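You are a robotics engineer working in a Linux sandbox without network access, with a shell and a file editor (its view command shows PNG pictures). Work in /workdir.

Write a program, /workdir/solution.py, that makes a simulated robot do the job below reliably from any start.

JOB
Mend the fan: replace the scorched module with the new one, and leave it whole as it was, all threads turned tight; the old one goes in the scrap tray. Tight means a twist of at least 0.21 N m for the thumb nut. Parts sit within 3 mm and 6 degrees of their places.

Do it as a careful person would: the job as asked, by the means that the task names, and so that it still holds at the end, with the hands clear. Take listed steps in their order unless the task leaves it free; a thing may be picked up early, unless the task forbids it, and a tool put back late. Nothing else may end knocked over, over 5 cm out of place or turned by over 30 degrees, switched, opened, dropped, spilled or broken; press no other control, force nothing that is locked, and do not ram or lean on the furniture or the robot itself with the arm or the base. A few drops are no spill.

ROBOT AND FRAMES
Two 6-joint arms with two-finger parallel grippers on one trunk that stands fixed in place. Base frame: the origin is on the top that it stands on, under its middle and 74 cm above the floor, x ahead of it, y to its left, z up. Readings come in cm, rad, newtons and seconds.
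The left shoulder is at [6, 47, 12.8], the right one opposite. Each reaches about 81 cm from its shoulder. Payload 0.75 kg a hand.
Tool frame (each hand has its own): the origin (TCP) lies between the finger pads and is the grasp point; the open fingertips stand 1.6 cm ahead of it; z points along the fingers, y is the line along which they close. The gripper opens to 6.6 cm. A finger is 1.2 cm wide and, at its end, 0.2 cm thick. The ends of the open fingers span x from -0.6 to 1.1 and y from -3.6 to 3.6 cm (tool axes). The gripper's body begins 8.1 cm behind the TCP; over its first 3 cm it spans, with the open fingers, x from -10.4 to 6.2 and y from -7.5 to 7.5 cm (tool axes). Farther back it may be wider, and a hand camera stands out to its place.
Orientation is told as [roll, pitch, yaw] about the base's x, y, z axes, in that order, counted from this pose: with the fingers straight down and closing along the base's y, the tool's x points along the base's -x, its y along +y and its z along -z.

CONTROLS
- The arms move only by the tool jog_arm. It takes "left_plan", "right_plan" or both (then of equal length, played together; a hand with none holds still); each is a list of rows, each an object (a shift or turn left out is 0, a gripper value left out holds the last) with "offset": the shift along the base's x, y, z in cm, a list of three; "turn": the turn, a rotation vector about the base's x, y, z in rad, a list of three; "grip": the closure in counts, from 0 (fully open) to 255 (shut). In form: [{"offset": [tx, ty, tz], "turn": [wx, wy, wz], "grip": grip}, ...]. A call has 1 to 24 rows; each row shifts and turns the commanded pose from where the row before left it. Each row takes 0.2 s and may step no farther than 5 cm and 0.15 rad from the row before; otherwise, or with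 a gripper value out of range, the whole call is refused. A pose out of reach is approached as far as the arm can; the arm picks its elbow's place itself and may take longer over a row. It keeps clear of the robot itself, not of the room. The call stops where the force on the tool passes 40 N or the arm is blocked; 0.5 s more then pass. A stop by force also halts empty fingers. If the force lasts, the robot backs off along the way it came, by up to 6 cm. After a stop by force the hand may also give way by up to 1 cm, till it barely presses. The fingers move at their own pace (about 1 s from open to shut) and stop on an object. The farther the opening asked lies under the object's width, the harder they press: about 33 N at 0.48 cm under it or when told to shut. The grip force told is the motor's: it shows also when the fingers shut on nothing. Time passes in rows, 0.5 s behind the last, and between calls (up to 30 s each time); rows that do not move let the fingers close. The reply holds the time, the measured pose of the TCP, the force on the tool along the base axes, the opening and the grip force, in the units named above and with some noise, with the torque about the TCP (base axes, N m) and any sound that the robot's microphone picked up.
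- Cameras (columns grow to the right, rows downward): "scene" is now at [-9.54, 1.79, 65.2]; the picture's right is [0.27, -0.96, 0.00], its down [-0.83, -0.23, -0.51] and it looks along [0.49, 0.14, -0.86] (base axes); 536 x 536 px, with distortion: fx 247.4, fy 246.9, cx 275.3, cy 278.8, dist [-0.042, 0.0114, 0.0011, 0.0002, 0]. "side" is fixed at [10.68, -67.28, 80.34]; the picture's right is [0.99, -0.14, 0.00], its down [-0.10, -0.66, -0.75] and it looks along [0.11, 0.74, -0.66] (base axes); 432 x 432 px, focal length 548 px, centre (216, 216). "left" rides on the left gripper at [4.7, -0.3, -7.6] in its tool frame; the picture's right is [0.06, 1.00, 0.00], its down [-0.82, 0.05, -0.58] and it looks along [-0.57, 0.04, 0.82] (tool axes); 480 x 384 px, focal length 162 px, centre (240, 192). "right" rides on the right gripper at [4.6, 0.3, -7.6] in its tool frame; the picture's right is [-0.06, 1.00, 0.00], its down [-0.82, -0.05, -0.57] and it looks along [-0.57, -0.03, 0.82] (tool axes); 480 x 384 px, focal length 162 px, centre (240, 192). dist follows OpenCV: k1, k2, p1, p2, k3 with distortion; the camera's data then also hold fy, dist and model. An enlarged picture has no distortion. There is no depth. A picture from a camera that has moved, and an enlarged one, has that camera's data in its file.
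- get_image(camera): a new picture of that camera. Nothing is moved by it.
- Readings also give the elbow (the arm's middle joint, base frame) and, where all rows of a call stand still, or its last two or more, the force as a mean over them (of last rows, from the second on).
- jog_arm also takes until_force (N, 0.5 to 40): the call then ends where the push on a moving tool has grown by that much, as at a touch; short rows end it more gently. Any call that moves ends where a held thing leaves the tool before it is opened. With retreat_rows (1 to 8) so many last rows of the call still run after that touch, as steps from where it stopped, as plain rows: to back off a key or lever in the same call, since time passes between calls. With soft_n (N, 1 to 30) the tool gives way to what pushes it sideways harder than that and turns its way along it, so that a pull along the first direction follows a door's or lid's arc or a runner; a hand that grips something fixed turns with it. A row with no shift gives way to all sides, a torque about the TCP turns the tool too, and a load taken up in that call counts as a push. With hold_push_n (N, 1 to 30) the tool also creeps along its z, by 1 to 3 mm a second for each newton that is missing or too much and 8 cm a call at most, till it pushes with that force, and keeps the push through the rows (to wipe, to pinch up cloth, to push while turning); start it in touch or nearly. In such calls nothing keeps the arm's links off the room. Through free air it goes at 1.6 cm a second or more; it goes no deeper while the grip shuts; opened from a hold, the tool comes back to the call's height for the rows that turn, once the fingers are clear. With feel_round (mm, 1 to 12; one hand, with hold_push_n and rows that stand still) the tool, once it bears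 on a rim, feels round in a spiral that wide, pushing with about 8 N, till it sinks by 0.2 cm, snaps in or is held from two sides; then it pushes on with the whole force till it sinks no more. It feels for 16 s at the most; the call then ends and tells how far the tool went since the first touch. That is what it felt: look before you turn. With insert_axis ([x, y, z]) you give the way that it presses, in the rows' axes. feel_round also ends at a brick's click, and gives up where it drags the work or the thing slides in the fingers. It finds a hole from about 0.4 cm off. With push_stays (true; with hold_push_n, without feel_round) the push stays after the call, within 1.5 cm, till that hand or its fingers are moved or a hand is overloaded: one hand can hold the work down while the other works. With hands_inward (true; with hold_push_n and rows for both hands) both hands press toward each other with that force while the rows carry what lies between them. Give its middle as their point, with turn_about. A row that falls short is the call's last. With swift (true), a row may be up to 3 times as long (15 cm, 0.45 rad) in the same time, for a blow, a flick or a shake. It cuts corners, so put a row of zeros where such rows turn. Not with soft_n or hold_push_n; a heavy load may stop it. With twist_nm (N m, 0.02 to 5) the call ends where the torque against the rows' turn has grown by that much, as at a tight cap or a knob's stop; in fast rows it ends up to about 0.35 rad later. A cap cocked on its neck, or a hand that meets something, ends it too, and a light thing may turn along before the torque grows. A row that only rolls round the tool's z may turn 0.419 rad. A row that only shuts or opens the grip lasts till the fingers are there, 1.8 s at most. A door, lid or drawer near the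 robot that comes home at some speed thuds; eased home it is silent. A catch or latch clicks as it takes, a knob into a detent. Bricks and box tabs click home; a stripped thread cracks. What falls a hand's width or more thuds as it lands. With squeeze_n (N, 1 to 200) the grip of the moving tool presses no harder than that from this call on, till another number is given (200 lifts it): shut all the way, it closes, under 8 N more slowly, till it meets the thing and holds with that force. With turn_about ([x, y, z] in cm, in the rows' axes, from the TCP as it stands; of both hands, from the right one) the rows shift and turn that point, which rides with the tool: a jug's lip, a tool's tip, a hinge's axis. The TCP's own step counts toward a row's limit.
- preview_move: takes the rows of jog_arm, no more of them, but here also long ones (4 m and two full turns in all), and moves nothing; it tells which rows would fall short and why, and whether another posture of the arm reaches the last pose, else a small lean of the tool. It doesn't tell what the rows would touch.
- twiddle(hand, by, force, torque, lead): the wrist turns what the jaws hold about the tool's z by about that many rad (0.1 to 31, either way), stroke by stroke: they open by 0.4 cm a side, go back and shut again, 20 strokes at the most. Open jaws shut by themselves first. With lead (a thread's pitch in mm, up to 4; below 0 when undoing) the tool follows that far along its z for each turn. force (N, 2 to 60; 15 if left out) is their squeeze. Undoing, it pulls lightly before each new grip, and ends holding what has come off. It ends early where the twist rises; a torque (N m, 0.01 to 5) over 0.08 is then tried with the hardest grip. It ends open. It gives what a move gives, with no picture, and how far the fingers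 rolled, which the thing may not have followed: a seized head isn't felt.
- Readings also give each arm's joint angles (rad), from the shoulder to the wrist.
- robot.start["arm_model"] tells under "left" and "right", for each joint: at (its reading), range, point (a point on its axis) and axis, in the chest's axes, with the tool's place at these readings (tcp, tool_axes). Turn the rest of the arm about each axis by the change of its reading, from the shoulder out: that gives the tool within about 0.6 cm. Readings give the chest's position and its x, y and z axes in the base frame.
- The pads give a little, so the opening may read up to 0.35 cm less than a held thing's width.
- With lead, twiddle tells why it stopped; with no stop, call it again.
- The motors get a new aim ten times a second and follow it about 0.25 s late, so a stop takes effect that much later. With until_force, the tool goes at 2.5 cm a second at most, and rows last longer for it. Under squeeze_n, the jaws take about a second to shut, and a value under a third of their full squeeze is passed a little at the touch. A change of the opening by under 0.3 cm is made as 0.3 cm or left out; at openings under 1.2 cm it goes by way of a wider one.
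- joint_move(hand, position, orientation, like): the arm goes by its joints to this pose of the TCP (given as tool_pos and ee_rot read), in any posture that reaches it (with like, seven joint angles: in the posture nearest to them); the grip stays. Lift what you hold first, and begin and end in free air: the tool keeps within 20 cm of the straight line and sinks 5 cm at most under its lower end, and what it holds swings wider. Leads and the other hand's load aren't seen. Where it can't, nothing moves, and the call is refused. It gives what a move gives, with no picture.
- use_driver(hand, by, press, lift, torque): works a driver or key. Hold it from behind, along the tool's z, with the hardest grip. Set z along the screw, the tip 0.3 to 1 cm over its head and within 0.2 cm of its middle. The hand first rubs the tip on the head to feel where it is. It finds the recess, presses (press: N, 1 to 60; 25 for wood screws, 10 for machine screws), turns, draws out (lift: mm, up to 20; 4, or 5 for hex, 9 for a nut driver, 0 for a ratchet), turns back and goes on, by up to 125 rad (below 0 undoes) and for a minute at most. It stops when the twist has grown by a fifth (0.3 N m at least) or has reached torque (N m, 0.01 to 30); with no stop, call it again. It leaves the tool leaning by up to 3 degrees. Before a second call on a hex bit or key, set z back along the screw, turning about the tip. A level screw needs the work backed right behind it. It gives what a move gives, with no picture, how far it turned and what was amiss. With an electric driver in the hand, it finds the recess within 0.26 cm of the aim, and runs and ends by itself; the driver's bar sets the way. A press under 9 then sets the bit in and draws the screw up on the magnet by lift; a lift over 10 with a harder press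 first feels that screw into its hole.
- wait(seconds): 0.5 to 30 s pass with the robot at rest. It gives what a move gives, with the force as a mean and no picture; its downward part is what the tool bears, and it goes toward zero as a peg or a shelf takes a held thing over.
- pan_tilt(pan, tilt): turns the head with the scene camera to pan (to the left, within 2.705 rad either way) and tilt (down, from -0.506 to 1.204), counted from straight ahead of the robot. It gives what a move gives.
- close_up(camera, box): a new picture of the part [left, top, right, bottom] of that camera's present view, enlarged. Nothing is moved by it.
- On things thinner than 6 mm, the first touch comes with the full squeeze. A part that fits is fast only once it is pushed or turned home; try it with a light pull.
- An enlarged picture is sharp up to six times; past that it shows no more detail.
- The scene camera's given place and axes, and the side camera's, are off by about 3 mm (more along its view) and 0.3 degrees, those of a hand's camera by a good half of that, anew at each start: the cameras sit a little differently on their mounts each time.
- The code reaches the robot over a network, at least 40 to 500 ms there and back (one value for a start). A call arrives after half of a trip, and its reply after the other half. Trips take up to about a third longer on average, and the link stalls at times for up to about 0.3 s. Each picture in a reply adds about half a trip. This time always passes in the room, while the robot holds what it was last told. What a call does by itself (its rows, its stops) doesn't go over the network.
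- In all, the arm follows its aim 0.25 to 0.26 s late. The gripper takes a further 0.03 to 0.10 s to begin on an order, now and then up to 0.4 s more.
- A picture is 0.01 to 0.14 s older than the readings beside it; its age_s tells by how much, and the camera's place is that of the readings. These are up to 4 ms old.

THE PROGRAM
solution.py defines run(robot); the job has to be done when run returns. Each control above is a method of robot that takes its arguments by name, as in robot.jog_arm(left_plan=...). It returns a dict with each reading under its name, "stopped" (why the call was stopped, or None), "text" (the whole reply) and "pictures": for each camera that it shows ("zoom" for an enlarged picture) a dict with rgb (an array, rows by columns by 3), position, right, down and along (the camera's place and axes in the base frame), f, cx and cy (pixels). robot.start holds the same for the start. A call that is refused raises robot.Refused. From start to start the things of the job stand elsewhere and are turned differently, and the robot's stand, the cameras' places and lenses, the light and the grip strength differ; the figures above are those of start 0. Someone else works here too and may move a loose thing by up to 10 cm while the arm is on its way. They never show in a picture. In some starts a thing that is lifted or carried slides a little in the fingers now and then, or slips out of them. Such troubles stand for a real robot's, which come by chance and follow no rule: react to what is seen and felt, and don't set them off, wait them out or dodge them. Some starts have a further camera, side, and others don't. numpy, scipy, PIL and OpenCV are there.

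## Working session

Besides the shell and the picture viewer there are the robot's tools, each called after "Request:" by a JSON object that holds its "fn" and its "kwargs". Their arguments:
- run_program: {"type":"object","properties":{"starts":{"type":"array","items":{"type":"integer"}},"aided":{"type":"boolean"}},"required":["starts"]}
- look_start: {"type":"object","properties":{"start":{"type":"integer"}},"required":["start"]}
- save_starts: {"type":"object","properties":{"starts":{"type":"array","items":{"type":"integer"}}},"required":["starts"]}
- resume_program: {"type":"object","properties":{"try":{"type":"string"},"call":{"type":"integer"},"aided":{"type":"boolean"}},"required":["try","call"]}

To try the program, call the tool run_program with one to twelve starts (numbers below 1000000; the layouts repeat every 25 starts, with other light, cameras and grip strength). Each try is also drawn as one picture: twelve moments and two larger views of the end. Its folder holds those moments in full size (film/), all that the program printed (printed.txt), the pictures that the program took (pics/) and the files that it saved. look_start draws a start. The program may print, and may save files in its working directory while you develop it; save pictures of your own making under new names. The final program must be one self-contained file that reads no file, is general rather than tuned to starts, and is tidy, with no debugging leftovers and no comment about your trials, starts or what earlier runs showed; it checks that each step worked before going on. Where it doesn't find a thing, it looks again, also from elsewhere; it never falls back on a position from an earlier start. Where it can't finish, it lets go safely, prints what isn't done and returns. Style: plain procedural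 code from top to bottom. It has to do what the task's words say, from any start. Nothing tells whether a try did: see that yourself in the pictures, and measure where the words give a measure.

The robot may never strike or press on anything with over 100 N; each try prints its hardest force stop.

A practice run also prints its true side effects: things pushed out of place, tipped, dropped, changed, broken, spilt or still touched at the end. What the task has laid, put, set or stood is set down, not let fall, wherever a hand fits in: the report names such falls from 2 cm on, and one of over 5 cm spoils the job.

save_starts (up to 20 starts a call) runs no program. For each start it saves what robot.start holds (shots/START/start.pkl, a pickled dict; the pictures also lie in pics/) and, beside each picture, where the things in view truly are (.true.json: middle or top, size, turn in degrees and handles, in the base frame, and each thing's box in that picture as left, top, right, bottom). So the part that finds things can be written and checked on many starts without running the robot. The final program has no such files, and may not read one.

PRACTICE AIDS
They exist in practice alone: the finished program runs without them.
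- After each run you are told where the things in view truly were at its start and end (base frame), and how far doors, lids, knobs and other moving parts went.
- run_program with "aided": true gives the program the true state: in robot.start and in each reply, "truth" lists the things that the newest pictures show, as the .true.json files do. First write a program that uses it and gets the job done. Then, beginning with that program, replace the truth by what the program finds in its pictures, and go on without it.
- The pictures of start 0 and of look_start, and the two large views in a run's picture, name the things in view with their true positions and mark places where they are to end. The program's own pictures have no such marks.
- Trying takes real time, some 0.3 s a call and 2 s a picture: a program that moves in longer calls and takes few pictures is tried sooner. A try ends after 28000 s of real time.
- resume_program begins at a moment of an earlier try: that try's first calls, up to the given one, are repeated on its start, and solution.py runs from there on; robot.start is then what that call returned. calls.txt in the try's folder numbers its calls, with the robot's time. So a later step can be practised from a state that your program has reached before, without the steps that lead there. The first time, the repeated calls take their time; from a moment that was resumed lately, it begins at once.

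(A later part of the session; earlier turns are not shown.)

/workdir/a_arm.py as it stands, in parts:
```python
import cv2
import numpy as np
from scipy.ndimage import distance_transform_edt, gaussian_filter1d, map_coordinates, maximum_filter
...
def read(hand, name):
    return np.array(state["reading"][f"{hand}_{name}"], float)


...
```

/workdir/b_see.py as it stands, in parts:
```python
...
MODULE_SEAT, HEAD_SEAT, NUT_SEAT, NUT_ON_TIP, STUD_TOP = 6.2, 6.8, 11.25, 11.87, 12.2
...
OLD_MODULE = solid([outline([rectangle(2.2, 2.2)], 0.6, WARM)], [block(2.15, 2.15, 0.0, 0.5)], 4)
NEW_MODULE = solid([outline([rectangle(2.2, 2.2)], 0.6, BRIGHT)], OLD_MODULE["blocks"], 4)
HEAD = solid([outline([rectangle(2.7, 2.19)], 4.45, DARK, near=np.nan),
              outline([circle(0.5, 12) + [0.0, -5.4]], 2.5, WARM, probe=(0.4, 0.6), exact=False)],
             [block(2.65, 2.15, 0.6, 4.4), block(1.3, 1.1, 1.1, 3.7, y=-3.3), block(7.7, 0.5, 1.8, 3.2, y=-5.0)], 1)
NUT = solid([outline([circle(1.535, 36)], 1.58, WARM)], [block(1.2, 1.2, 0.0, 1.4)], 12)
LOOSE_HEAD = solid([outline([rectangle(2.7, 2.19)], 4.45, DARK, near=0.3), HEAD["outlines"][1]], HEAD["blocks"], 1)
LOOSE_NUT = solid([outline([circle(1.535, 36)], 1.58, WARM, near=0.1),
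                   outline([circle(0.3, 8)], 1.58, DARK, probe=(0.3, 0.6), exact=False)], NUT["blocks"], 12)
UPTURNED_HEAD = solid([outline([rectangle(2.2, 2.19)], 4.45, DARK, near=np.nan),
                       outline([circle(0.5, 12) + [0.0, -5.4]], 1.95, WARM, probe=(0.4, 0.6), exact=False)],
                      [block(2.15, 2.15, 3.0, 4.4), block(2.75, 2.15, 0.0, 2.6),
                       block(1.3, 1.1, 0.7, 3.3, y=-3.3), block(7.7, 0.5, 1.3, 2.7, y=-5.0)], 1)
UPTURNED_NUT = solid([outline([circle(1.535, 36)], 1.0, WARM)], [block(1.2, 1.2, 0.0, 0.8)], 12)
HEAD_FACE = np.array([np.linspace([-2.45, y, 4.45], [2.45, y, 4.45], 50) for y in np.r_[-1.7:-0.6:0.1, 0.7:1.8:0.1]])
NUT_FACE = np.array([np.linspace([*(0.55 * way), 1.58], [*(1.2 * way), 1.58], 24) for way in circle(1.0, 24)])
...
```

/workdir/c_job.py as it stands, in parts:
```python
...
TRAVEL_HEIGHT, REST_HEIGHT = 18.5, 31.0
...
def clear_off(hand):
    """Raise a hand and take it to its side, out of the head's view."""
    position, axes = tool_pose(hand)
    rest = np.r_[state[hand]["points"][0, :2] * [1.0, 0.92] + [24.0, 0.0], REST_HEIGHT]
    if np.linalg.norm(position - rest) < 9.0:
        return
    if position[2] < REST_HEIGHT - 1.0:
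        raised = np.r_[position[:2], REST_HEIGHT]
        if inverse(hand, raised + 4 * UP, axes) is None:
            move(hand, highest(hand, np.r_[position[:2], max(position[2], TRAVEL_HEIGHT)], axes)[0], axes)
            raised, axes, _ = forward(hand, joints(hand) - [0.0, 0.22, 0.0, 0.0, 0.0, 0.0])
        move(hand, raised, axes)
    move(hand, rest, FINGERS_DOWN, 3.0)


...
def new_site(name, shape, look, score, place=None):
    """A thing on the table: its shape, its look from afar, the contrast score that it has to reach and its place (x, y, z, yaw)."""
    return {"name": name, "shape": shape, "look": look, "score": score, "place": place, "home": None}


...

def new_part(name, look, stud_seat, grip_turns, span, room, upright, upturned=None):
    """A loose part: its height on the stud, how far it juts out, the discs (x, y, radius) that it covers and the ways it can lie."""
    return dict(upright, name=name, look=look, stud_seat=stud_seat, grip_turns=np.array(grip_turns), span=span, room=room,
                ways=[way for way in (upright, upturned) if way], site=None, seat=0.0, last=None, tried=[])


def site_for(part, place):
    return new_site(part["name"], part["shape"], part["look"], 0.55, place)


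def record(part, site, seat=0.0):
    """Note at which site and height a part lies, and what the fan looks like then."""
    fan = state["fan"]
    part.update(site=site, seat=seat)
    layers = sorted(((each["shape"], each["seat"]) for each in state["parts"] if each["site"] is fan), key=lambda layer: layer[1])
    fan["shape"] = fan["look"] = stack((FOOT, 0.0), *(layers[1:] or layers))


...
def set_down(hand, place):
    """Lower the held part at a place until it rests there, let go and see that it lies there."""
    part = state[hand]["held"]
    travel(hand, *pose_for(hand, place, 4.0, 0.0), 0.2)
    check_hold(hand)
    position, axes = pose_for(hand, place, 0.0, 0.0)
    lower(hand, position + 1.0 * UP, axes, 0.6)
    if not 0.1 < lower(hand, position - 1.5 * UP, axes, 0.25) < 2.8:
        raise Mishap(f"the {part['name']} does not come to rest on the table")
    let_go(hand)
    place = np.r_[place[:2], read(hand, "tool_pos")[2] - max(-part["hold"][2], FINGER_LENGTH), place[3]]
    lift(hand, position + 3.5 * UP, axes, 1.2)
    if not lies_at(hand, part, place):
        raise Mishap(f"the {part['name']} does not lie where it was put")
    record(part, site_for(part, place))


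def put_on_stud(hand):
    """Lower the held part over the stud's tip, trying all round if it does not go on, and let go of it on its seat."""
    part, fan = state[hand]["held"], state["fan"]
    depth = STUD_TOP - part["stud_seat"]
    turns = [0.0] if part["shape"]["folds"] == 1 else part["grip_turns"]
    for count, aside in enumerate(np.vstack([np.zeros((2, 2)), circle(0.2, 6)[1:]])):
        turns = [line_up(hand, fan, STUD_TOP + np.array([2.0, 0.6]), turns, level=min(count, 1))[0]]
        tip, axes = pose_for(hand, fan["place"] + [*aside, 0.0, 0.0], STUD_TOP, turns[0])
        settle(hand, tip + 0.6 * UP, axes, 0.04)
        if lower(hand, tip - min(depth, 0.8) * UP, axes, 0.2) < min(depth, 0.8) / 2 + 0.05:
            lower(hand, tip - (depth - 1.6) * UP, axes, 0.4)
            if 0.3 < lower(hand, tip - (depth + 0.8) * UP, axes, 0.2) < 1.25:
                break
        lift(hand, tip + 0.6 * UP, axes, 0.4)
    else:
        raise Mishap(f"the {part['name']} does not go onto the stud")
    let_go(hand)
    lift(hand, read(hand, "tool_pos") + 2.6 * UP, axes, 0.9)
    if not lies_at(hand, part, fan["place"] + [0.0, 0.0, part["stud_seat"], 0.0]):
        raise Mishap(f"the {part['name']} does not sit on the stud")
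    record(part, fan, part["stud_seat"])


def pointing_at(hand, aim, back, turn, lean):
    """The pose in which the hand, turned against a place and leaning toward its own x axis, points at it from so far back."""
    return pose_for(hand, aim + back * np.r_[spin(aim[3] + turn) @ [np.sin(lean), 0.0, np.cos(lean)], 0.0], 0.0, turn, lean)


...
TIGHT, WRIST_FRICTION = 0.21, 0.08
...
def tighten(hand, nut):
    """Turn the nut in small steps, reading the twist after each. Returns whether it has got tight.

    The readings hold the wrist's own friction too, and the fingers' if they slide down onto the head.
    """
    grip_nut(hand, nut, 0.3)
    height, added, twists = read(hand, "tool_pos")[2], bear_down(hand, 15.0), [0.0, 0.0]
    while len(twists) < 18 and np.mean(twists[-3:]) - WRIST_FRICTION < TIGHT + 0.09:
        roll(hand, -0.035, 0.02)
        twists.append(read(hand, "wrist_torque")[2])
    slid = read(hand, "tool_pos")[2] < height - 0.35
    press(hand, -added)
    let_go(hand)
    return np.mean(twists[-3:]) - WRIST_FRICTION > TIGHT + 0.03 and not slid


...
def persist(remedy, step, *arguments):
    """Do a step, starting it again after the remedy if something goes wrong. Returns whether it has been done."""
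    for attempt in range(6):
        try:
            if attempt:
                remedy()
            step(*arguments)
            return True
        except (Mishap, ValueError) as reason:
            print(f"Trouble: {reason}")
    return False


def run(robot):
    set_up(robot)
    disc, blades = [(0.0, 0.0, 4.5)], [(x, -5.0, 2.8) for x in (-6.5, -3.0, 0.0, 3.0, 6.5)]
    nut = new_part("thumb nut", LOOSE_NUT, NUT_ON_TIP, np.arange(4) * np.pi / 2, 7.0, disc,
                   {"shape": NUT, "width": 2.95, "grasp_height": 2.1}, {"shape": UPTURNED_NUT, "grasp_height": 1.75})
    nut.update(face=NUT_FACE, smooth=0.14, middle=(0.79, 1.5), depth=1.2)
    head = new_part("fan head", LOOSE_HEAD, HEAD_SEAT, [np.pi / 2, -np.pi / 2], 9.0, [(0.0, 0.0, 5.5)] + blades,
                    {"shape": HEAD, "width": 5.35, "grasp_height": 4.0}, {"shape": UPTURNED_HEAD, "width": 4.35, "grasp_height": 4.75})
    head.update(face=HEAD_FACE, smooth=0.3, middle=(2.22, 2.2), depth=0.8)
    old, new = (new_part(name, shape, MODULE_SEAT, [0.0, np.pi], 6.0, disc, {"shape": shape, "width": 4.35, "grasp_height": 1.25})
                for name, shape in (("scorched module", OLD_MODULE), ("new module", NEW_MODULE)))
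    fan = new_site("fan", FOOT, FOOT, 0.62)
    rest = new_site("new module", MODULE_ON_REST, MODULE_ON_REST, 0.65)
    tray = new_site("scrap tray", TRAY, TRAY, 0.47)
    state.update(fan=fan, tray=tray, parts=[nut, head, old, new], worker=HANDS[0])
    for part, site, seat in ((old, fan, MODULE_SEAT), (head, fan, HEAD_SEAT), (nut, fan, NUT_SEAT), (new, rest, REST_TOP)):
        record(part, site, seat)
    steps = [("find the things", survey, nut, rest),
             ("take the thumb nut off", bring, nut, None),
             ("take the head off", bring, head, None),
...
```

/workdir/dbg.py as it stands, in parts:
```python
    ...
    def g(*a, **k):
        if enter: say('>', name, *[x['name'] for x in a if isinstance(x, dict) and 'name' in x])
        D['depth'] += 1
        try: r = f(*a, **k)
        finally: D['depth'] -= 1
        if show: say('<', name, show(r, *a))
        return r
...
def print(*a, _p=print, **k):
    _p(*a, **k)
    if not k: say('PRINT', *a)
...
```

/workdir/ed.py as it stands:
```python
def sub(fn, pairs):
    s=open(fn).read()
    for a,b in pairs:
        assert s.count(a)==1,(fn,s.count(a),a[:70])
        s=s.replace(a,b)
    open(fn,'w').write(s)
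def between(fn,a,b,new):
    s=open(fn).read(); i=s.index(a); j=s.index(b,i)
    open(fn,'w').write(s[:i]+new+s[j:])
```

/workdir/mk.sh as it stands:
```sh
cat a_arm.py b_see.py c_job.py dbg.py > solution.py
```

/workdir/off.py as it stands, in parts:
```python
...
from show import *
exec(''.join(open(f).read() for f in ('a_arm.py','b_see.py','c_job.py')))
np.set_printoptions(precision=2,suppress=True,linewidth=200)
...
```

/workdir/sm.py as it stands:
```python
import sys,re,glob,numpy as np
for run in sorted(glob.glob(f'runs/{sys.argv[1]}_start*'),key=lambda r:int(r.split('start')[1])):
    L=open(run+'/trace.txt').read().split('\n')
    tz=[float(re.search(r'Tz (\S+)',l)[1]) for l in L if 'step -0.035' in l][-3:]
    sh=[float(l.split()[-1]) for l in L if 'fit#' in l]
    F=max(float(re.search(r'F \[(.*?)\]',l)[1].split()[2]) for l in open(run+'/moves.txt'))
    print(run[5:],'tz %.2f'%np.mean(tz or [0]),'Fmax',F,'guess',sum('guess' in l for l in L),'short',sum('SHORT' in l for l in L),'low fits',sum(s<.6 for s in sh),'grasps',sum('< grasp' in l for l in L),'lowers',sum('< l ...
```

```bash
cd /workdir && python - <<'E'
from ed import *
sub('a_arm.py',[("import cv2\n",'''"""Mend the stove fan: take off the thumb nut and the head, swap the scorched module for the new one, and screw it together again.

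Lengths are in cm, angles in rad. A place is (x, y, z, yaw) in the base frame.
"""
import cv2
''')])
between('c_job.py','def new_part(','def site_for(','''def describe_parts():
    """The thumb nut, the head, the scorched module and the new one.

    ways: for each way that a part can lie, right way up first, its shape and the width and height at which it is gripped
    look: its shape as seen from afar
    stud_seat: the height at which it comes to rest on the stud
    grip_turns: the turns of the hand against it that leave the fingers room on the fan
    span, room: how far the hand with it juts out, and the discs (x, y, radius) that it needs on the table
    face, smooth: lines across its top, and the most that the brightness changes along them unless it is upturned
    middle, depth: the height of its middle lying and on edge, and how far behind that the grasp point is when it is turned over
    """
    disc, blades = [(0.0, 0.0, 4.5)], [(x, -5.0, 2.8) for x in (-6.5, -3.0, 0.0, 3.0, 6.5)]
    nut = dict(name="thumb nut", look=LOOSE_NUT, stud_seat=NUT_ON_TIP, grip_turns=np.arange(4) * np.pi / 2,
               ways=[dict(shape=NUT, width=2.95, grasp_height=2.1), dict(shape=UPTURNED_NUT, width=2.95, grasp_height=1.75)],
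               span=7.0, room=disc, face=NUT_FACE, smooth=0.14, middle=(0.79, 1.5), depth=1.2)
    head = dict(name="fan head", look=LOOSE_HEAD, stud_seat=HEAD_SEAT, grip_turns=np.array([np.pi / 2, -np.pi / 2]),
                ways=[dict(shape=HEAD, width=5.35, grasp_height=4.0), dict(shape=UPTURNED_HEAD, width=4.35, grasp_height=4.6)],
                span=9.0, room=[(0.0, 0.0, 5.5)] + blades, face=HEAD_FACE, smooth=0.3, middle=(2.22, 2.2), depth=0.8)
    modules = [dict(name=name, look=shape, stud_seat=MODULE_SEAT, grip_turns=np.array([0.0, np.pi]),
                    ways=[dict(shape=shape, width=4.35, grasp_height=1.25)], span=6.0, room=disc)
               for name, shape in (("scorched module", OLD_MODULE), ("new module", NEW_MODULE))]
    return [dict(part, **part["ways"][0], site=None, seat=0.0, last=None, tried=[]) for part in [nut, head] + modules]


''')
between('c_job.py','    disc, blades = [(0.0, 0.0, 4.5)], [(x, -5.0, 2.8) for x in (-6.5, -3.0, 0.0, 3.0, 6.5)]\n    nut = new_part','    fan = new_site("fan"','    nut, head, old, new = describe_parts()\n')
sub('c_job.py',[("* [1.0, 0.92] + [24.0, 0.0], REST_HEIGHT]","* [1.0, 0.86] + [23.0, 0.0], REST_HEIGHT]"),
("    for attempt in range(6):","    for attempt in range(8):"),
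("""    return np.mean(twists[-3:]) - WRIST_FRICTION > TIGHT + 0.03 and not slid""",
"""    return np.convolve(twists, np.ones(3) / 3).max() - WRIST_FRICTION > TIGHT + 0.03 and not slid"""),
("    record(part, site_for(part, place))\n\ndef put_on_stud","    record(part, site_for(part, place))\n\n\ndef put_on_stud") if False else ("def put_on_stud(hand):","def put_on_stud(hand):"),
("def pointing_at(hand, aim, back, turn, lean):","# ---------------------------------------------------------------- parts that have slipped\n\ndef pointing_at(hand, aim, back, turn, lean):"),
])
E
grep -n -B3 "^def put_on_stud" c_job.py; python -m pyflakes c_job.py 2>/dev/null | head -3; cat a_arm.py b_see.py c_job.py > /tmp/s.py; python -m pyflakes /tmp/s.py; python -m pycodestyle --max-line-length=140 /tmp/s.py | head; awk 'length>135' /tmp/s.py | wc -l; wc -l /tmp/s.py
```

```text
398-    record(part, site_for(part, place))
399-
400-
401:def put_on_stud(hand):
1
1309 /tmp/s.py
python3.13: No module named pyflakes
python3.13: No module named pycodestyle
```

```bash
cd /workdir && python - <<'E'
import ast,re,builtins
src=open('/tmp/s.py').read(); t=ast.parse(src)
names=[n.id for n in ast.walk(t) if isinstance(n,ast.Name) and isinstance(n.ctx,ast.Load)]
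defs=set()
for n in t.body:
    if isinstance(n,(ast.FunctionDef,ast.ClassDef)): defs.add(n.name)
    elif isinstance(n,ast.Assign): defs|={x.id for tg in n.targets for x in ast.walk(tg) if isinstance(x,ast.Name)}
    elif isinstance(n,(ast.Import,ast.ImportFrom)): defs|={(a.asname or a.name) for a in n.names}
print('unused',[d for d in defs if d not in names])
for f in t.body:
    if isinstance(f,ast.FunctionDef):
        st={x.id for x in ast.walk(f) if isinstance(x,ast.Name) and isinstance(x.ctx,ast.Store)}|{a.arg for g in ast.walk(f) if isinstance(g,(ast.FunctionDef,ast.Lambda)) for a in g.args.args+[k for k in (g.args.vararg,g.args.kwarg) if k]}|{g.name for g in ast.walk(f) if isinstance(g,(ast.FunctionDef,ast.ExceptHandler)) and g.name}
        ld={x.id for x in ast.walk(f) if isinstance(x,ast.Name) and isinstance(x.ctx,ast.Load)}
        u=[s for s in st-ld-{f.name,'_'}]; m=[l for l in ld-st-defs if not hasattr(builtins,l)]
        if u or m: print(f.name,'unused',u,'missing',m)
for i,l in enumerate(src.split('\n')):
    if len(l)>132: print(i,len(l),l[:60])
E
sh mk.sh
```

```text
unused ['run']
538 133         values = least_squares(lambda v: np.r_[weights * mis
864 134             arm["mount"] = (skew @ arm["mount"][0] - FINGERS
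1002 137     """Grip a part about its middle, which is at one height 
```

Request:
{"fn": "run_program", "kwargs": {"starts": [1053,1054,1055,1079,1104,1074,1099,1066,1061,1072,1085,1129], "aided": true}}

```text
start 1053: the program ran to its end; ended at 988 s after 718 calls; force stops 0; side effects: none; picture: runs/039_start1053/film.png
truly, at the start (base frame, cm): stove fan foot middle [10.1, 20.5, 6.1], turned -145.0 degrees; new module middle [5.9, 7.3, 1.7], turned -119.0 degrees; stove fan head middle [9.1, 21.9, 9.0], turned -145.0 degrees; thumb nut middle [10.1, 20.5, 12.0], turned -145.0 degrees; scrap top [23.2, 34.3, 0.4], turned -117.0 degrees; scrap tray middle [23.2, 34.3, 1.1], turned -117.0 degrees; left curio cabinet left door middle [50.7, -62.7, 26.0], turned to 0.0 degrees (shut 0.0, open 100.0); green swivel arm middle [49.1, 42.1, 1.2], turned -45.0 degrees; model car middle [55.5, -52.7, 9.0], turned 120.0 degrees; stove fan leaflet middle [28.7, -0.3, 13.3], turned -132.0 degrees; blue swivel arm middle [55.5, 48.4, 1.2], turned -45.0 degrees; left cabinet third shelf left car rear wheel middle [58.4, -57.6, 7.4], turned to 0.0 degrees (shut 0.0, open 360.0); tower knob middle [48.7, 61.0, 1.2], turned -135.0 degrees
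truly, at the end (base frame, cm): stove fan foot middle [10.3, 21.3, 6.1], turned -148.0 degrees; new module middle [10.2, 21.3, 6.5], turned 32.0 degrees; stove fan head middle [9.3, 22.7, 9.0], turned -147.0 degrees; thumb nut middle [10.3, 21.3, 12.0], turned 8.0 degrees; scorched module middle [22.9, 33.8, 0.7], turned -27.0 degrees; scrap top [22.9, 33.7, 0.4], turned -117.0 degrees; left curio cabinet left door middle [50.7, -62.7, 26.0], turned to 0.0 degrees (shut 0.0, open 100.0); scrap tray middle [22.9, 33.7, 1.1], turned -117.0 degrees; green swivel arm middle [49.1, 42.1, 1.2], turned -45.0 degrees; model car middle [55.5, -52.7, 9.0], turned 120.0 degrees; blue swivel arm middle [55.5, 48.4, 1.2], turned -45.0 degrees; left cabinet third shelf left car rear wheel middle [58.4, -57.6, 7.4], turned to 0.0 degrees (shut 0.0, open 360.0); tower knob middle [48.7, 61.0, 1.2], turned -135.0 degrees
truly, parts that move: left curio cabinet left door turns from 0 (shut) to 100 (open) degrees: 0 at the start, 0 to 0 on the way, 0 at the end; left cabinet third shelf left car rear wheel turns from 0 (shut) to 360 (open) degrees: 0 at the start, 0 to 0 on the way, 0 at the end

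start 1054: the program ran to its end; ended at 1282 s after 987 calls; force stops 0; side effects: none; picture: runs/039_start1054/film.png
truly, at the start (base frame, cm): stove fan foot middle [32.8, 0.0, 6.1], turned -140.0 degrees; new module middle [32.2, -13.6, 1.7], turned -92.0 degrees; stove fan head middle [31.7, 1.3, 9.0], turned -140.0 degrees; thumb nut middle [32.8, 0.0, 12.0], turned -140.0 degrees; scorched module middle [32.8, 0.0, 6.5], turned -140.0 degrees; scrap top [28.5, 23.5, 0.4], turned -83.0 degrees; module rest middle [32.2, -13.6, 0.7], turned -92.0 degrees; scrap tray middle [28.5, 23.5, 1.1], turned -83.0 degrees; stove fan leaflet middle [60.5, 13.9, 13.3], turned -92.0 degrees; green swivel arm middle [35.0, 44.5, 1.2], turned 0.0 degrees
truly, at the end (base frame, cm): stove fan foot middle [31.0, 3.3, 6.1], turned -140.0 degrees; new module middle [31.0, 3.4, 6.5], turned 40.0 degrees; stove fan head middle [29.8, 4.7, 9.0], turned -138.0 degrees; thumb nut middle [31.0, 3.3, 12.0], turned 20.0 degrees; scorched module middle [28.2, 23.6, 0.7], turned 7.0 degrees; scrap top [28.5, 23.9, 0.4], turned -83.0 degrees; green swivel arm middle [35.0, 44.5, 1.2], turned 0.0 degrees; blue swivel arm middle [35.0, 53.5, 1.2], turned 0.0 degrees; scrap tray middle [28.5, 23.9, 1.1], turned -83.0 degrees; tower knob middle [21.3, 57.6, 1.2], turned -90.0 degrees; dog biscuit middle [21.9, 64.0, 0.8], turned -90.0 degrees; module rest middle [32.7, -13.6, 0.7], turned -92.0 degrees

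start 1055: the program ran to its end; ended at 932 s after 785 calls; force stops 0; side effects: none; picture: runs/039_start1055/film.png
truly, at the start (base frame, cm): stove fan foot middle [18.0, 7.6, 6.1], turned -136.0 degrees; new module middle [5.6, 8.8, 1.7], turned -150.0 degrees; stove fan head middle [16.8, 8.9, 9.0], turned -136.0 degrees; thumb nut middle [18.0, 7.6, 12.0], turned -136.0 degrees; scorched module middle [18.0, 7.6, 6.5], turned -136.0 degrees; scrap top [11.7, 27.8, 0.4], turned -163.0 degrees; left curio cabinet left door middle [43.6, -69.8, 26.0], turned to 0.0 degrees (shut 0.0, open 100.0); green swivel arm middle [42.1, 35.0, 1.2], turned -45.0 degrees; scrap tray middle [11.7, 27.8, 1.1], turned -163.0 degrees; blue swivel arm middle [48.4, 41.4, 1.2], turned -45.0 degrees; stove fan leaflet middle [35.0, -2.3, 13.3], turned -131.0 degrees; tower knob middle [41.6, 54.0, 1.2], turned -135.0 degrees; module rest middle [5.6, 8.8, 0.7], turned -150.0 degrees
truly, at the end (base frame, cm): stove fan foot middle [17.8, 7.7, 6.1], turned -139.0 degrees; new module middle [17.8, 7.7, 6.5], turned 41.0 degrees; stove fan head middle [16.7, 9.0, 9.0], turned -139.0 degrees; thumb nut middle [17.8, 7.7, 12.0], turned 28.0 degrees; scorched module middle [11.8, 27.7, 0.7], turned -73.0 degrees; scrap top [11.7, 27.8, 0.4], turned -163.0 degrees; left curio cabinet left door middle [43.6, -69.8, 26.0], turned to 0.0 degrees (shut 0.0, open 100.0); green swivel arm middle [42.1, 35.0, 1.2], turned -45.0 degrees; tower knob middle [41.6, 54.0, 1.2], turned -135.0 degrees; blue swivel arm middle [48.4, 41.4, 1.2], turned -45.0 degrees; scrap tray middle [11.7, 27.8, 1.1], turned -163.0 degrees; dog biscuit middle [46.6, 58.1, 0.8],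 turned -135.0 degrees
truly, parts that move: left curio cabinet left door turns from 0 (shut) to 100 (open) degrees: 0 at the start, 0 to 0 on the way, 0 at the end

start 1079: the program ran to its end; ended at 1471 s after 1231 calls; force stops 1, the hardest at 40 N; side effects: none; picture: runs/039_start1079/film.png
truly, at the start (base frame, cm): stove fan foot middle [32.8, 0.0, 6.1], turned -140.0 degrees; new module middle [32.2, -13.6, 1.7], turned -92.0 degrees; stove fan head middle [31.7, 1.3, 9.0], turned -140.0 degrees; thumb nut middle [32.8, 0.0, 12.0], turned -140.0 degrees; scorched module middle [32.8, 0.0, 6.5], turned -140.0 degrees; scrap top [28.5, 23.5, 0.4], turned -83.0 degrees; module rest middle [32.2, -13.6, 0.7], turned -92.0 degrees; scrap tray middle [28.5, 23.5, 1.1], turned -83.0 degrees; stove fan leaflet middle [60.5, 13.9, 13.3], turned -92.0 degrees; green swivel arm middle [35.0, 44.5, 1.2], turned 0.0 degrees
truly, at the end (base frame, cm): stove fan foot middle [31.0, -3.2, 6.1], turned -140.0 degrees; new module middle [31.0, -3.1, 6.5], turned 40.0 degrees; stove fan head middle [29.9, -1.9, 9.0], turned -139.0 degrees; thumb nut middle [31.0, -3.2, 12.0], turned -52.0 degrees; scorched module middle [28.3, 23.1, 0.7], turned -173.0 degrees; scrap top [28.5, 23.5, 0.4], turned -83.0 degrees; green swivel arm middle [35.0, 44.5, 1.2], turned 0.0 degrees; blue swivel arm middle [35.0, 53.5, 1.2], turned 0.0 degrees; tower knob middle [21.3, 57.6, 1.2], turned -90.0 degrees; scrap tray middle [28.5, 23.5, 1.1], turned -83.0 degrees; dog biscuit middle [21.9, 64.0, 0.8], turned -90.0 degrees; module rest middle [32.2, -13.6, 0.7], turned -92.0 degrees
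Trouble: stopped in row 5 (right hand): the force on the tool passed its limit at 40 N (the readings are from after the stop); the commanded pose is now the measured one

start 1104: the program ran to its end; ended at 1541 s after 1181 calls; force stops 0; side effects: none; picture: runs/039_start1104/film.png
truly, at the start (base frame, cm): stove fan foot middle [32.8, 0.0, 6.1], turned -140.0 degrees; new module middle [32.2, -13.6, 1.7], turned -92.0 degrees; stove fan head middle [31.7, 1.3, 9.0], turned -140.0 degrees; thumb nut middle [32.8, 0.0, 12.0], turned -140.0 degrees; scorched module middle [32.8, 0.0, 6.5], turned -140.0 degrees; scrap top [28.5, 23.5, 0.4], turned -83.0 degrees; module rest middle [32.2, -13.6, 0.7], turned -92.0 degrees; scrap tray middle [28.5, 23.5, 1.1], turned -83.0 degrees; stove fan leaflet middle [60.5, 13.9, 13.3], turned -92.0 degrees; green swivel arm middle [35.0, 44.5, 1.2], turned 0.0 degrees; blue swivel arm middle [35.0, 53.5, 1.2], turned 0.0 degrees
truly, at the end (base frame, cm): stove fan foot middle [30.8, 3.5, 6.1], turned -139.0 degrees; new module middle [30.8, 3.5, 6.5], turned -49.0 degrees; stove fan head middle [29.7, 4.8, 9.0], turned -138.0 degrees; thumb nut middle [30.8, 3.5, 12.0], turned 7.0 degrees; scorched module middle [28.2, 23.4, 0.7], turned 7.0 degrees; scrap top [28.4, 23.7, 0.4], turned -83.0 degrees; green swivel arm middle [35.0, 44.5, 1.2], turned 0.0 degrees; blue swivel arm middle [35.0, 53.5, 1.2], turned 0.0 degrees; scrap tray middle [28.4, 23.7, 1.1], turned -83.0 degrees; tower knob middle [21.3, 57.6, 1.2], turned -90.0 degrees; dog biscuit middle [21.9, 64.0, 0.8], turned -90.0 degrees; module rest middle [32.7, -13.2, 0.7], turned -91.0 degrees
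Trouble: the left hand does not get to [32.9  0.7 17.3]
Trouble: the fingers have missed the new module

start 1074: the program ran to its end; ended at 948 s after 799 calls; force stops 0; side effects: none; picture: runs/039_start1074/film.png
truly, at the start (base frame, cm): stove fan foot middle [22.2, 2.1, 6.1], turned -163.0 degrees; new module middle [10.0, 7.0, 1.7], turned -138.0 degrees; stove fan head middle [21.7, 3.8, 9.0], turned -163.0 degrees; thumb nut middle [22.2, 2.1, 12.0], turned -163.0 degrees; scrap top [27.7, 25.9, 0.4], turned -151.0 degrees; scrap tray middle [27.7, 25.9, 1.1], turned -151.0 degrees; left curio cabinet left door middle [50.7, -62.7, 26.0], turned to 0.0 degrees (shut 0.0, open 100.0); green swivel arm middle [49.1, 42.1, 1.2], turned -45.0 degrees; stove fan leaflet middle [38.3, -7.2, 13.3], turned -135.0 degrees; module rest middle [10.0, 7.0, 0.7], turned -138.0 degrees; blue swivel arm middle [55.5, 48.4, 1.2], turned -45.0 degrees
truly, at the end (base frame, cm): stove fan foot middle [22.4, 1.8, 6.1], turned -166.0 degrees; new module middle [22.5, 1.8, 6.5], turned -76.0 degrees; stove fan head middle [22.1, 3.5, 9.0], turned -166.0 degrees; thumb nut middle [22.4, 1.8, 12.0], turned -45.0 degrees; scorched module middle [27.4, 25.6, 0.7], turned 120.0 degrees; scrap top [27.1, 25.6, 0.4], turned -151.0 degrees; left curio cabinet left door middle [50.7, -62.7, 26.0], turned to 0.0 degrees (shut 0.0, open 100.0); scrap tray middle [27.1, 25.6, 1.1], turned -151.0 degrees; green swivel arm middle [49.1, 42.1, 1.2], turned -45.0 degrees; blue swivel arm middle [55.5, 48.4, 1.2], turned -45.0 degrees; tower knob middle [48.7, 61.0, 1.2], turned -135.0 degrees; stove fan leaflet middle [38.3, -7.2, 13.3], turned -135.0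 degrees
truly, parts that move: left curio cabinet left door turns from 0 (shut) to 100 (open) degrees: 0 at the start, 0 to 0 on the way, 0 at the end

start 1099: the program ran to its end; ended at 997 s after 842 calls; force stops 0; side effects: none; picture: runs/039_start1099/film.png
truly, at the start (base frame, cm): stove fan foot middle [22.2, 2.1, 6.1], turned -163.0 degrees; new module middle [10.0, 7.0, 1.7], turned -138.0 degrees; stove fan head middle [21.7, 3.8, 9.0], turned -163.0 degrees; thumb nut middle [22.2, 2.1, 12.0], turned -163.0 degrees; scrap top [27.7, 25.9, 0.4], turned -151.0 degrees; stove fan leaflet middle [38.3, -7.2, 13.3], turned -135.0 degrees; scrap tray middle [27.7, 25.9, 1.1], turned -151.0 degrees; green swivel arm middle [49.1, 42.1, 1.2], turned -45.0 degrees; blue swivel arm middle [55.5, 48.4, 1.2], turned -45.0 degrees; module rest middle [10.0, 7.0, 0.7], turned -138.0 degrees; tower knob middle [48.7, 61.0, 1.2], turned -135.0 degrees; dog biscuit middle [53.7, 65.1, 0.8], turned -135.0 degrees
truly, at the end (base frame, cm): stove fan foot middle [21.9, 3.2, 6.1], turned -167.0 degrees; new module middle [21.9, 3.2, 6.5], turned -76.0 degrees; stove fan head middle [21.5, 4.9, 9.0], turned -167.0 degrees; thumb nut middle [21.9, 3.2, 12.0], turned -30.0 degrees; scorched module middle [28.0, 26.1, 0.7], turned 119.0 degrees; scrap top [27.7, 25.9, 0.4], turned -151.0 degrees; left curio cabinet left door middle [50.7, -62.7, 26.0], turned to 0.0 degrees (shut 0.0, open 100.0); scrap tray middle [27.7, 25.9, 1.1], turned -151.0 degrees; green swivel arm middle [49.1, 42.1, 1.2], turned -45.0 degrees; blue swivel arm middle [55.5, 48.4, 1.2], turned -45.0 degrees; tower knob middle [48.7, 61.0, 1.2], turned -135.0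 degrees; stove fan leaflet middle [38.3, -7.2, 13.3], turned -135.0 degrees
truly, parts that move: left curio cabinet left door turns from 0 (shut) to 100 (open) degrees: 0 at the start, 0 to 0 on the way, 0 at the end

start 1066: the program ran to its end; ended at 1132 s after 1007 calls; force stops 0; side effects: none; picture: runs/039_start1066/film.png
truly, at the start (base frame, cm): stove fan foot middle [11.0, 24.0, 6.1], turned -165.0 degrees; new module middle [0.0, 13.7, 1.7], turned -135.0 degrees; stove fan head middle [10.5, 25.7, 9.0], turned -165.0 degrees; thumb nut middle [11.0, 24.0, 12.0], turned -165.0 degrees; scrap top [33.7, 25.9, 0.4], turned -161.0 degrees; left curio cabinet left door middle [50.7, -62.7, 26.0], turned to 0.0 degrees (shut 0.0, open 100.0); scrap tray middle [33.7, 25.9, 1.1], turned -161.0 degrees; model car middle [55.5, -52.7, 9.0], turned 120.0 degrees; green swivel arm middle [49.1, 42.1, 1.2], turned -45.0 degrees; stove fan leaflet middle [21.2, -6.9, 13.3], turned -137.0 degrees; blue swivel arm middle [55.5, 48.4, 1.2], turned -45.0 degrees
truly, at the end (base frame, cm): stove fan foot middle [10.3, 23.7, 6.1], turned -169.0 degrees; new module middle [10.3, 23.6, 6.5], turned -169.0 degrees; stove fan head middle [10.0, 25.3, 9.0], turned -170.0 degrees; thumb nut middle [10.3, 23.7, 12.0], turned -29.0 degrees; scorched module middle [33.2, 25.2, 0.7], turned -72.0 degrees; scrap top [33.3, 25.6, 0.4], turned -161.0 degrees; left curio cabinet left door middle [50.7, -62.7, 26.0], turned to 0.0 degrees (shut 0.0, open 100.0); scrap tray middle [33.3, 25.6, 1.1], turned -161.0 degrees; green swivel arm middle [49.1, 42.1, 1.2], turned -45.0 degrees; model car middle [55.5, -52.7, 9.0], turned 120.0 degrees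; blue swivel arm middle [55.5, 48.4, 1.2], turned -45.0 degrees; tower knob middle [48.7, 61.0, 1.2], turned -135.0 degrees; stove fan leaflet middle [21.2, -6.9, 13.3], turned -137.0 degrees
truly, parts that move: left curio cabinet left door turns from 0 (shut) to 100 (open) degrees: 0 at the start, 0 to 0 on the way, 0 at the end
Trouble: the fan head does not sit on the stud

start 1061: the program ran to its end; ended at 1171 s after 841 calls; force stops 0; side effects: none; picture: runs/039_start1061/film.png
truly, at the start (base frame, cm): stove fan foot middle [10.9, 28.7, 6.1], turned 174.0 degrees; new module middle [1.2, 17.2, 1.7], turned -155.0 degrees; stove fan head middle [11.1, 30.4, 9.0], turned 174.0 degrees; thumb nut middle [10.9, 28.7, 12.0], turned 174.0 degrees; scorched module middle [10.9, 28.7, 6.5], turned 174.0 degrees; scrap top [29.6, 17.4, 0.4], turned 169.0 degrees; green swivel arm middle [49.1, 42.1, 1.2], turned -45.0 degrees; left curio cabinet left door middle [50.7, -62.7, 26.0], turned to 0.0 degrees (shut 0.0, open 100.0); blue swivel arm middle [55.5, 48.4, 1.2], turned -45.0 degrees; scrap tray middle [29.6, 17.4, 1.1], turned 169.0 degrees; tower knob middle [48.7, 61.0, 1.2], turned -135.0 degrees; dog biscuit middle [53.7, 65.1, 0.8], turned -135.0 degrees
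truly, at the end (base frame, cm): stove fan foot middle [11.2, 28.9, 6.1], turned 172.0 degrees; new module middle [11.1, 28.9, 6.5], turned -98.0 degrees; stove fan head middle [11.4, 30.6, 9.0], turned 172.0 degrees; thumb nut middle [11.2, 28.9, 12.0], turned -52.0 degrees; scorched module middle [29.3, 17.3, 0.7], turned 79.0 degrees; scrap top [29.1, 17.5, 0.4], turned 169.0 degrees; left curio cabinet left door middle [50.7, -62.7, 26.0], turned to 0.0 degrees (shut 0.0, open 100.0); green swivel arm middle [49.1, 42.1, 1.2], turned -45.0 degrees; scrap tray middle [29.1, 17.5, 1.1], turned 169.0 degrees; blue swivel arm middle [55.5, 48.4, 1.2], turned -45.0 degrees; tower knob middle [48.7, 61.0, 1.2], turned -135.0 degrees
truly, parts that move: left curio cabinet left door turns from 0 (shut) to 100 (open) degrees: 0 at the start, 0 to 0 on the way, 0 at the end

start 1072: the program ran to its end; ended at 898 s after 726 calls; force stops 0; side effects: none; picture: runs/039_start1072/film.png
truly, at the start (base frame, cm): stove fan foot middle [13.5, 16.0, 6.1], turned -137.0 degrees; new module middle [14.9, 0.4, 1.7], turned -109.0 degrees; stove fan head middle [12.3, 17.3, 9.0], turned -137.0 degrees; thumb nut middle [13.5, 16.0, 12.0], turned -137.0 degrees; scrap top [24.4, 39.4, 0.4], turned -122.0 degrees; left curio cabinet left door middle [50.7, -62.7, 26.0], turned to 0.0 degrees (shut 0.0, open 100.0); scrap tray middle [24.4, 39.4, 1.1], turned -122.0 degrees; stove fan leaflet middle [28.7, -14.8, 13.3], turned -135.0 degrees; model car middle [55.5, -52.7, 9.0], turned 120.0 degrees; green swivel arm middle [49.1, 42.1, 1.2], turned -45.0 degrees
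truly, at the end (base frame, cm): stove fan foot middle [12.9, 17.1, 6.1], turned -139.0 degrees; new module middle [12.9, 17.0, 6.5], turned -140.0 degrees; stove fan head middle [11.7, 18.4, 9.0], turned -140.0 degrees; thumb nut middle [12.9, 17.1, 12.0], turned 26.0 degrees; scorched module middle [24.6, 39.4, 0.7], turned -33.0 degrees; scrap top [24.8, 39.8, 0.4], turned -123.0 degrees; scrap tray middle [24.8, 39.8, 1.1], turned -123.0 degrees; left curio cabinet left door middle [50.7, -62.7, 26.0], turned to 0.0 degrees (shut 0.0, open 100.0); green swivel arm middle [49.1, 42.1, 1.2], turned -45.0 degrees; stove fan leaflet middle [28.7, -14.8, 13.3], turned -135.0 degrees; model car middle [55.5, -52.7, 9.0], turned 120.0 degrees; blue swivel arm middle [55.5, 48.4, 1.2], turned -45.0 degrees; tower knob middle [48.7, 61.0, 1.2], turned -135.0 degrees
truly, parts that move: left curio cabinet left door turns from 0 (shut) to 100 (open) degrees: 0 at the start, 0 to 0 on the way, 0 at the end

start 1085: the program ran to its end; ended at 859 s after 721 calls; force stops 0; side effects: none; picture: runs/039_start1085/film.png
truly, at the start (base frame, cm): stove fan foot middle [23.8, 13.4, 6.1], turned -144.0 degrees; new module middle [1.1, 11.6, 1.7], turned -144.0 degrees; stove fan head middle [22.8, 14.8, 9.0], turned -144.0 degrees; thumb nut middle [23.8, 13.4, 12.0], turned -144.0 degrees; scorched module middle [23.8, 13.4, 6.5], turned -144.0 degrees; scrap top [10.9, 23.4, 0.4], turned 71.0 degrees; left curio cabinet left door middle [50.7, -62.7, 26.0], turned to 0.0 degrees (shut 0.0, open 100.0); green swivel arm middle [49.1, 42.1, 1.2], turned -45.0 degrees; blue swivel arm middle [55.5, 48.4, 1.2], turned -45.0 degrees; scrap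 tray middle [10.9, 23.4, 1.1], turned 71.0 degrees; tower knob middle [48.7, 61.0, 1.2], turned -135.0 degrees; stove fan leaflet middle [38.3, -0.2, 13.3], turned -128.0 degrees
truly, at the end (base frame, cm): stove fan foot middle [22.6, 14.5, 6.1], turned -143.0 degrees; new module middle [22.6, 14.5, 6.5], turned 127.0 degrees; stove fan head middle [21.5, 16.0, 9.0], turned -143.0 degrees; thumb nut middle [22.6, 14.5, 12.0], turned 17.0 degrees; scorched module middle [10.8, 23.5, 0.7], turned -19.0 degrees; scrap top [10.9, 23.4, 0.4], turned 71.0 degrees; left curio cabinet left door middle [50.7, -62.7, 26.0], turned to 0.0 degrees (shut 0.0, open 100.0); green swivel arm middle [49.1, 42.1, 1.2], turned -45.0 degrees; scrap tray middle [10.9, 23.4, 1.1], turned 71.0 degrees; blue swivel arm middle [55.5, 48.4, 1.2], turned -45.0 degrees; tower knob middle [48.7, 61.0, 1.2], turned -135.0 degrees
truly, parts that move: left curio cabinet left door turns from 0 (shut) to 100 (open) degrees: 0 at the start, 0 to 0 on the way, 0 at the end

start 1129: the program ran to its end; ended at 1348 s after 1085 calls; force stops 1, the hardest at 40 N; side effects: none; picture: runs/039_start1129/film.png
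truly, at the start (base frame, cm): stove fan foot middle [32.8, 0.0, 6.1], turned -140.0 degrees; new module middle [32.2, -13.6, 1.7], turned -92.0 degrees; stove fan head middle [31.7, 1.3, 9.0], turned -140.0 degrees; thumb nut middle [32.8, 0.0, 12.0], turned -140.0 degrees; scorched module middle [32.8, 0.0, 6.5], turned -140.0 degrees; scrap top [28.5, 23.5, 0.4], turned -83.0 degrees; module rest middle [32.2, -13.6, 0.7], turned -92.0 degrees; scrap tray middle [28.5, 23.5, 1.1], turned -83.0 degrees; stove fan leaflet middle [60.5, 13.9, 13.3], turned -92.0 degrees; green swivel arm middle [35.0, 44.5, 1.2], turned 0.0 degrees
truly, at the end (base frame, cm): stove fan foot middle [30.9, 3.4, 6.1], turned -138.0 degrees; new module middle [30.9, 3.4, 6.5], turned 44.0 degrees; stove fan head middle [29.7, 4.7, 9.0], turned -137.0 degrees; thumb nut middle [30.9, 3.4, 12.0], turned -2.0 degrees; scorched module middle [28.3, 23.7, 0.7], turned 8.0 degrees; scrap top [28.4, 24.1, 0.4], turned -83.0 degrees; green swivel arm middle [35.0, 44.5, 1.2], turned 0.0 degrees; blue swivel arm middle [35.0, 53.5, 1.2], turned 0.0 degrees; scrap tray middle [28.4, 24.1, 1.1], turned -83.0 degrees; tower knob middle [21.3, 57.6, 1.2], turned -90.0 degrees; dog biscuit middle [21.9, 64.0, 0.8], turned -90.0 degrees; module rest middle [32.4, -13.4, 0.7], turned -92.0 degrees
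Trouble: stopped in row 1 (left hand): the force on the tool passed its limit at 40 N (the readings are from after the stop); the commanded pose is now the measured one
```

```bash
cd /workdir; python sm.py 039; grep END runs/039_*/trace.txt | grep -E '[0-9]T[0-9]'
```

```text
039_start1053 tz 0.41 Fmax 18.8 guess 3 short 0 low fits 0 grasps 22 lowers 17 []
039_start1054 tz 0.40 Fmax 19.3 guess 3 short 0 low fits 1 grasps 25 lowers 22 []
039_start1055 tz 0.39 Fmax 17.9 guess 3 short 0 low fits 0 grasps 24 lowers 17 []
039_start1061 tz 0.38 Fmax 19.3 guess 3 short 0 low fits 0 grasps 22 lowers 20 []
039_start1066 tz 0.39 Fmax 16.4 guess 3 short 0 low fits 3 grasps 23 lowers 30 ['638']
039_start1072 tz 0.41 Fmax 18.9 guess 3 short 0 low fits 0 grasps 22 lowers 17 []
039_start1074 tz 0.38 Fmax 21.7 guess 3 short 0 low fits 1 grasps 22 lowers 18 []
039_start1079 tz 0.38 Fmax 19.1 guess 3 short 0 low fits 2 grasps 28 lowers 27 ['86']
039_start1085 tz 0.39 Fmax 18.5 guess 3 short 0 low fits 0 grasps 22 lowers 17 []
039_start1099 tz 0.41 Fmax 21.1 guess 3 short 0 low fits 0 grasps 22 lowers 17 []
039_start1104 tz 0.42 Fmax 20.7 guess 4 short 0 low fits 0 grasps 26 lowers 23 ['49', '634']
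039_start1129 tz 0.39 Fmax 20.7 guess 3 short 0 low fits 0 grasps 26 lowers 25 ['85']
```

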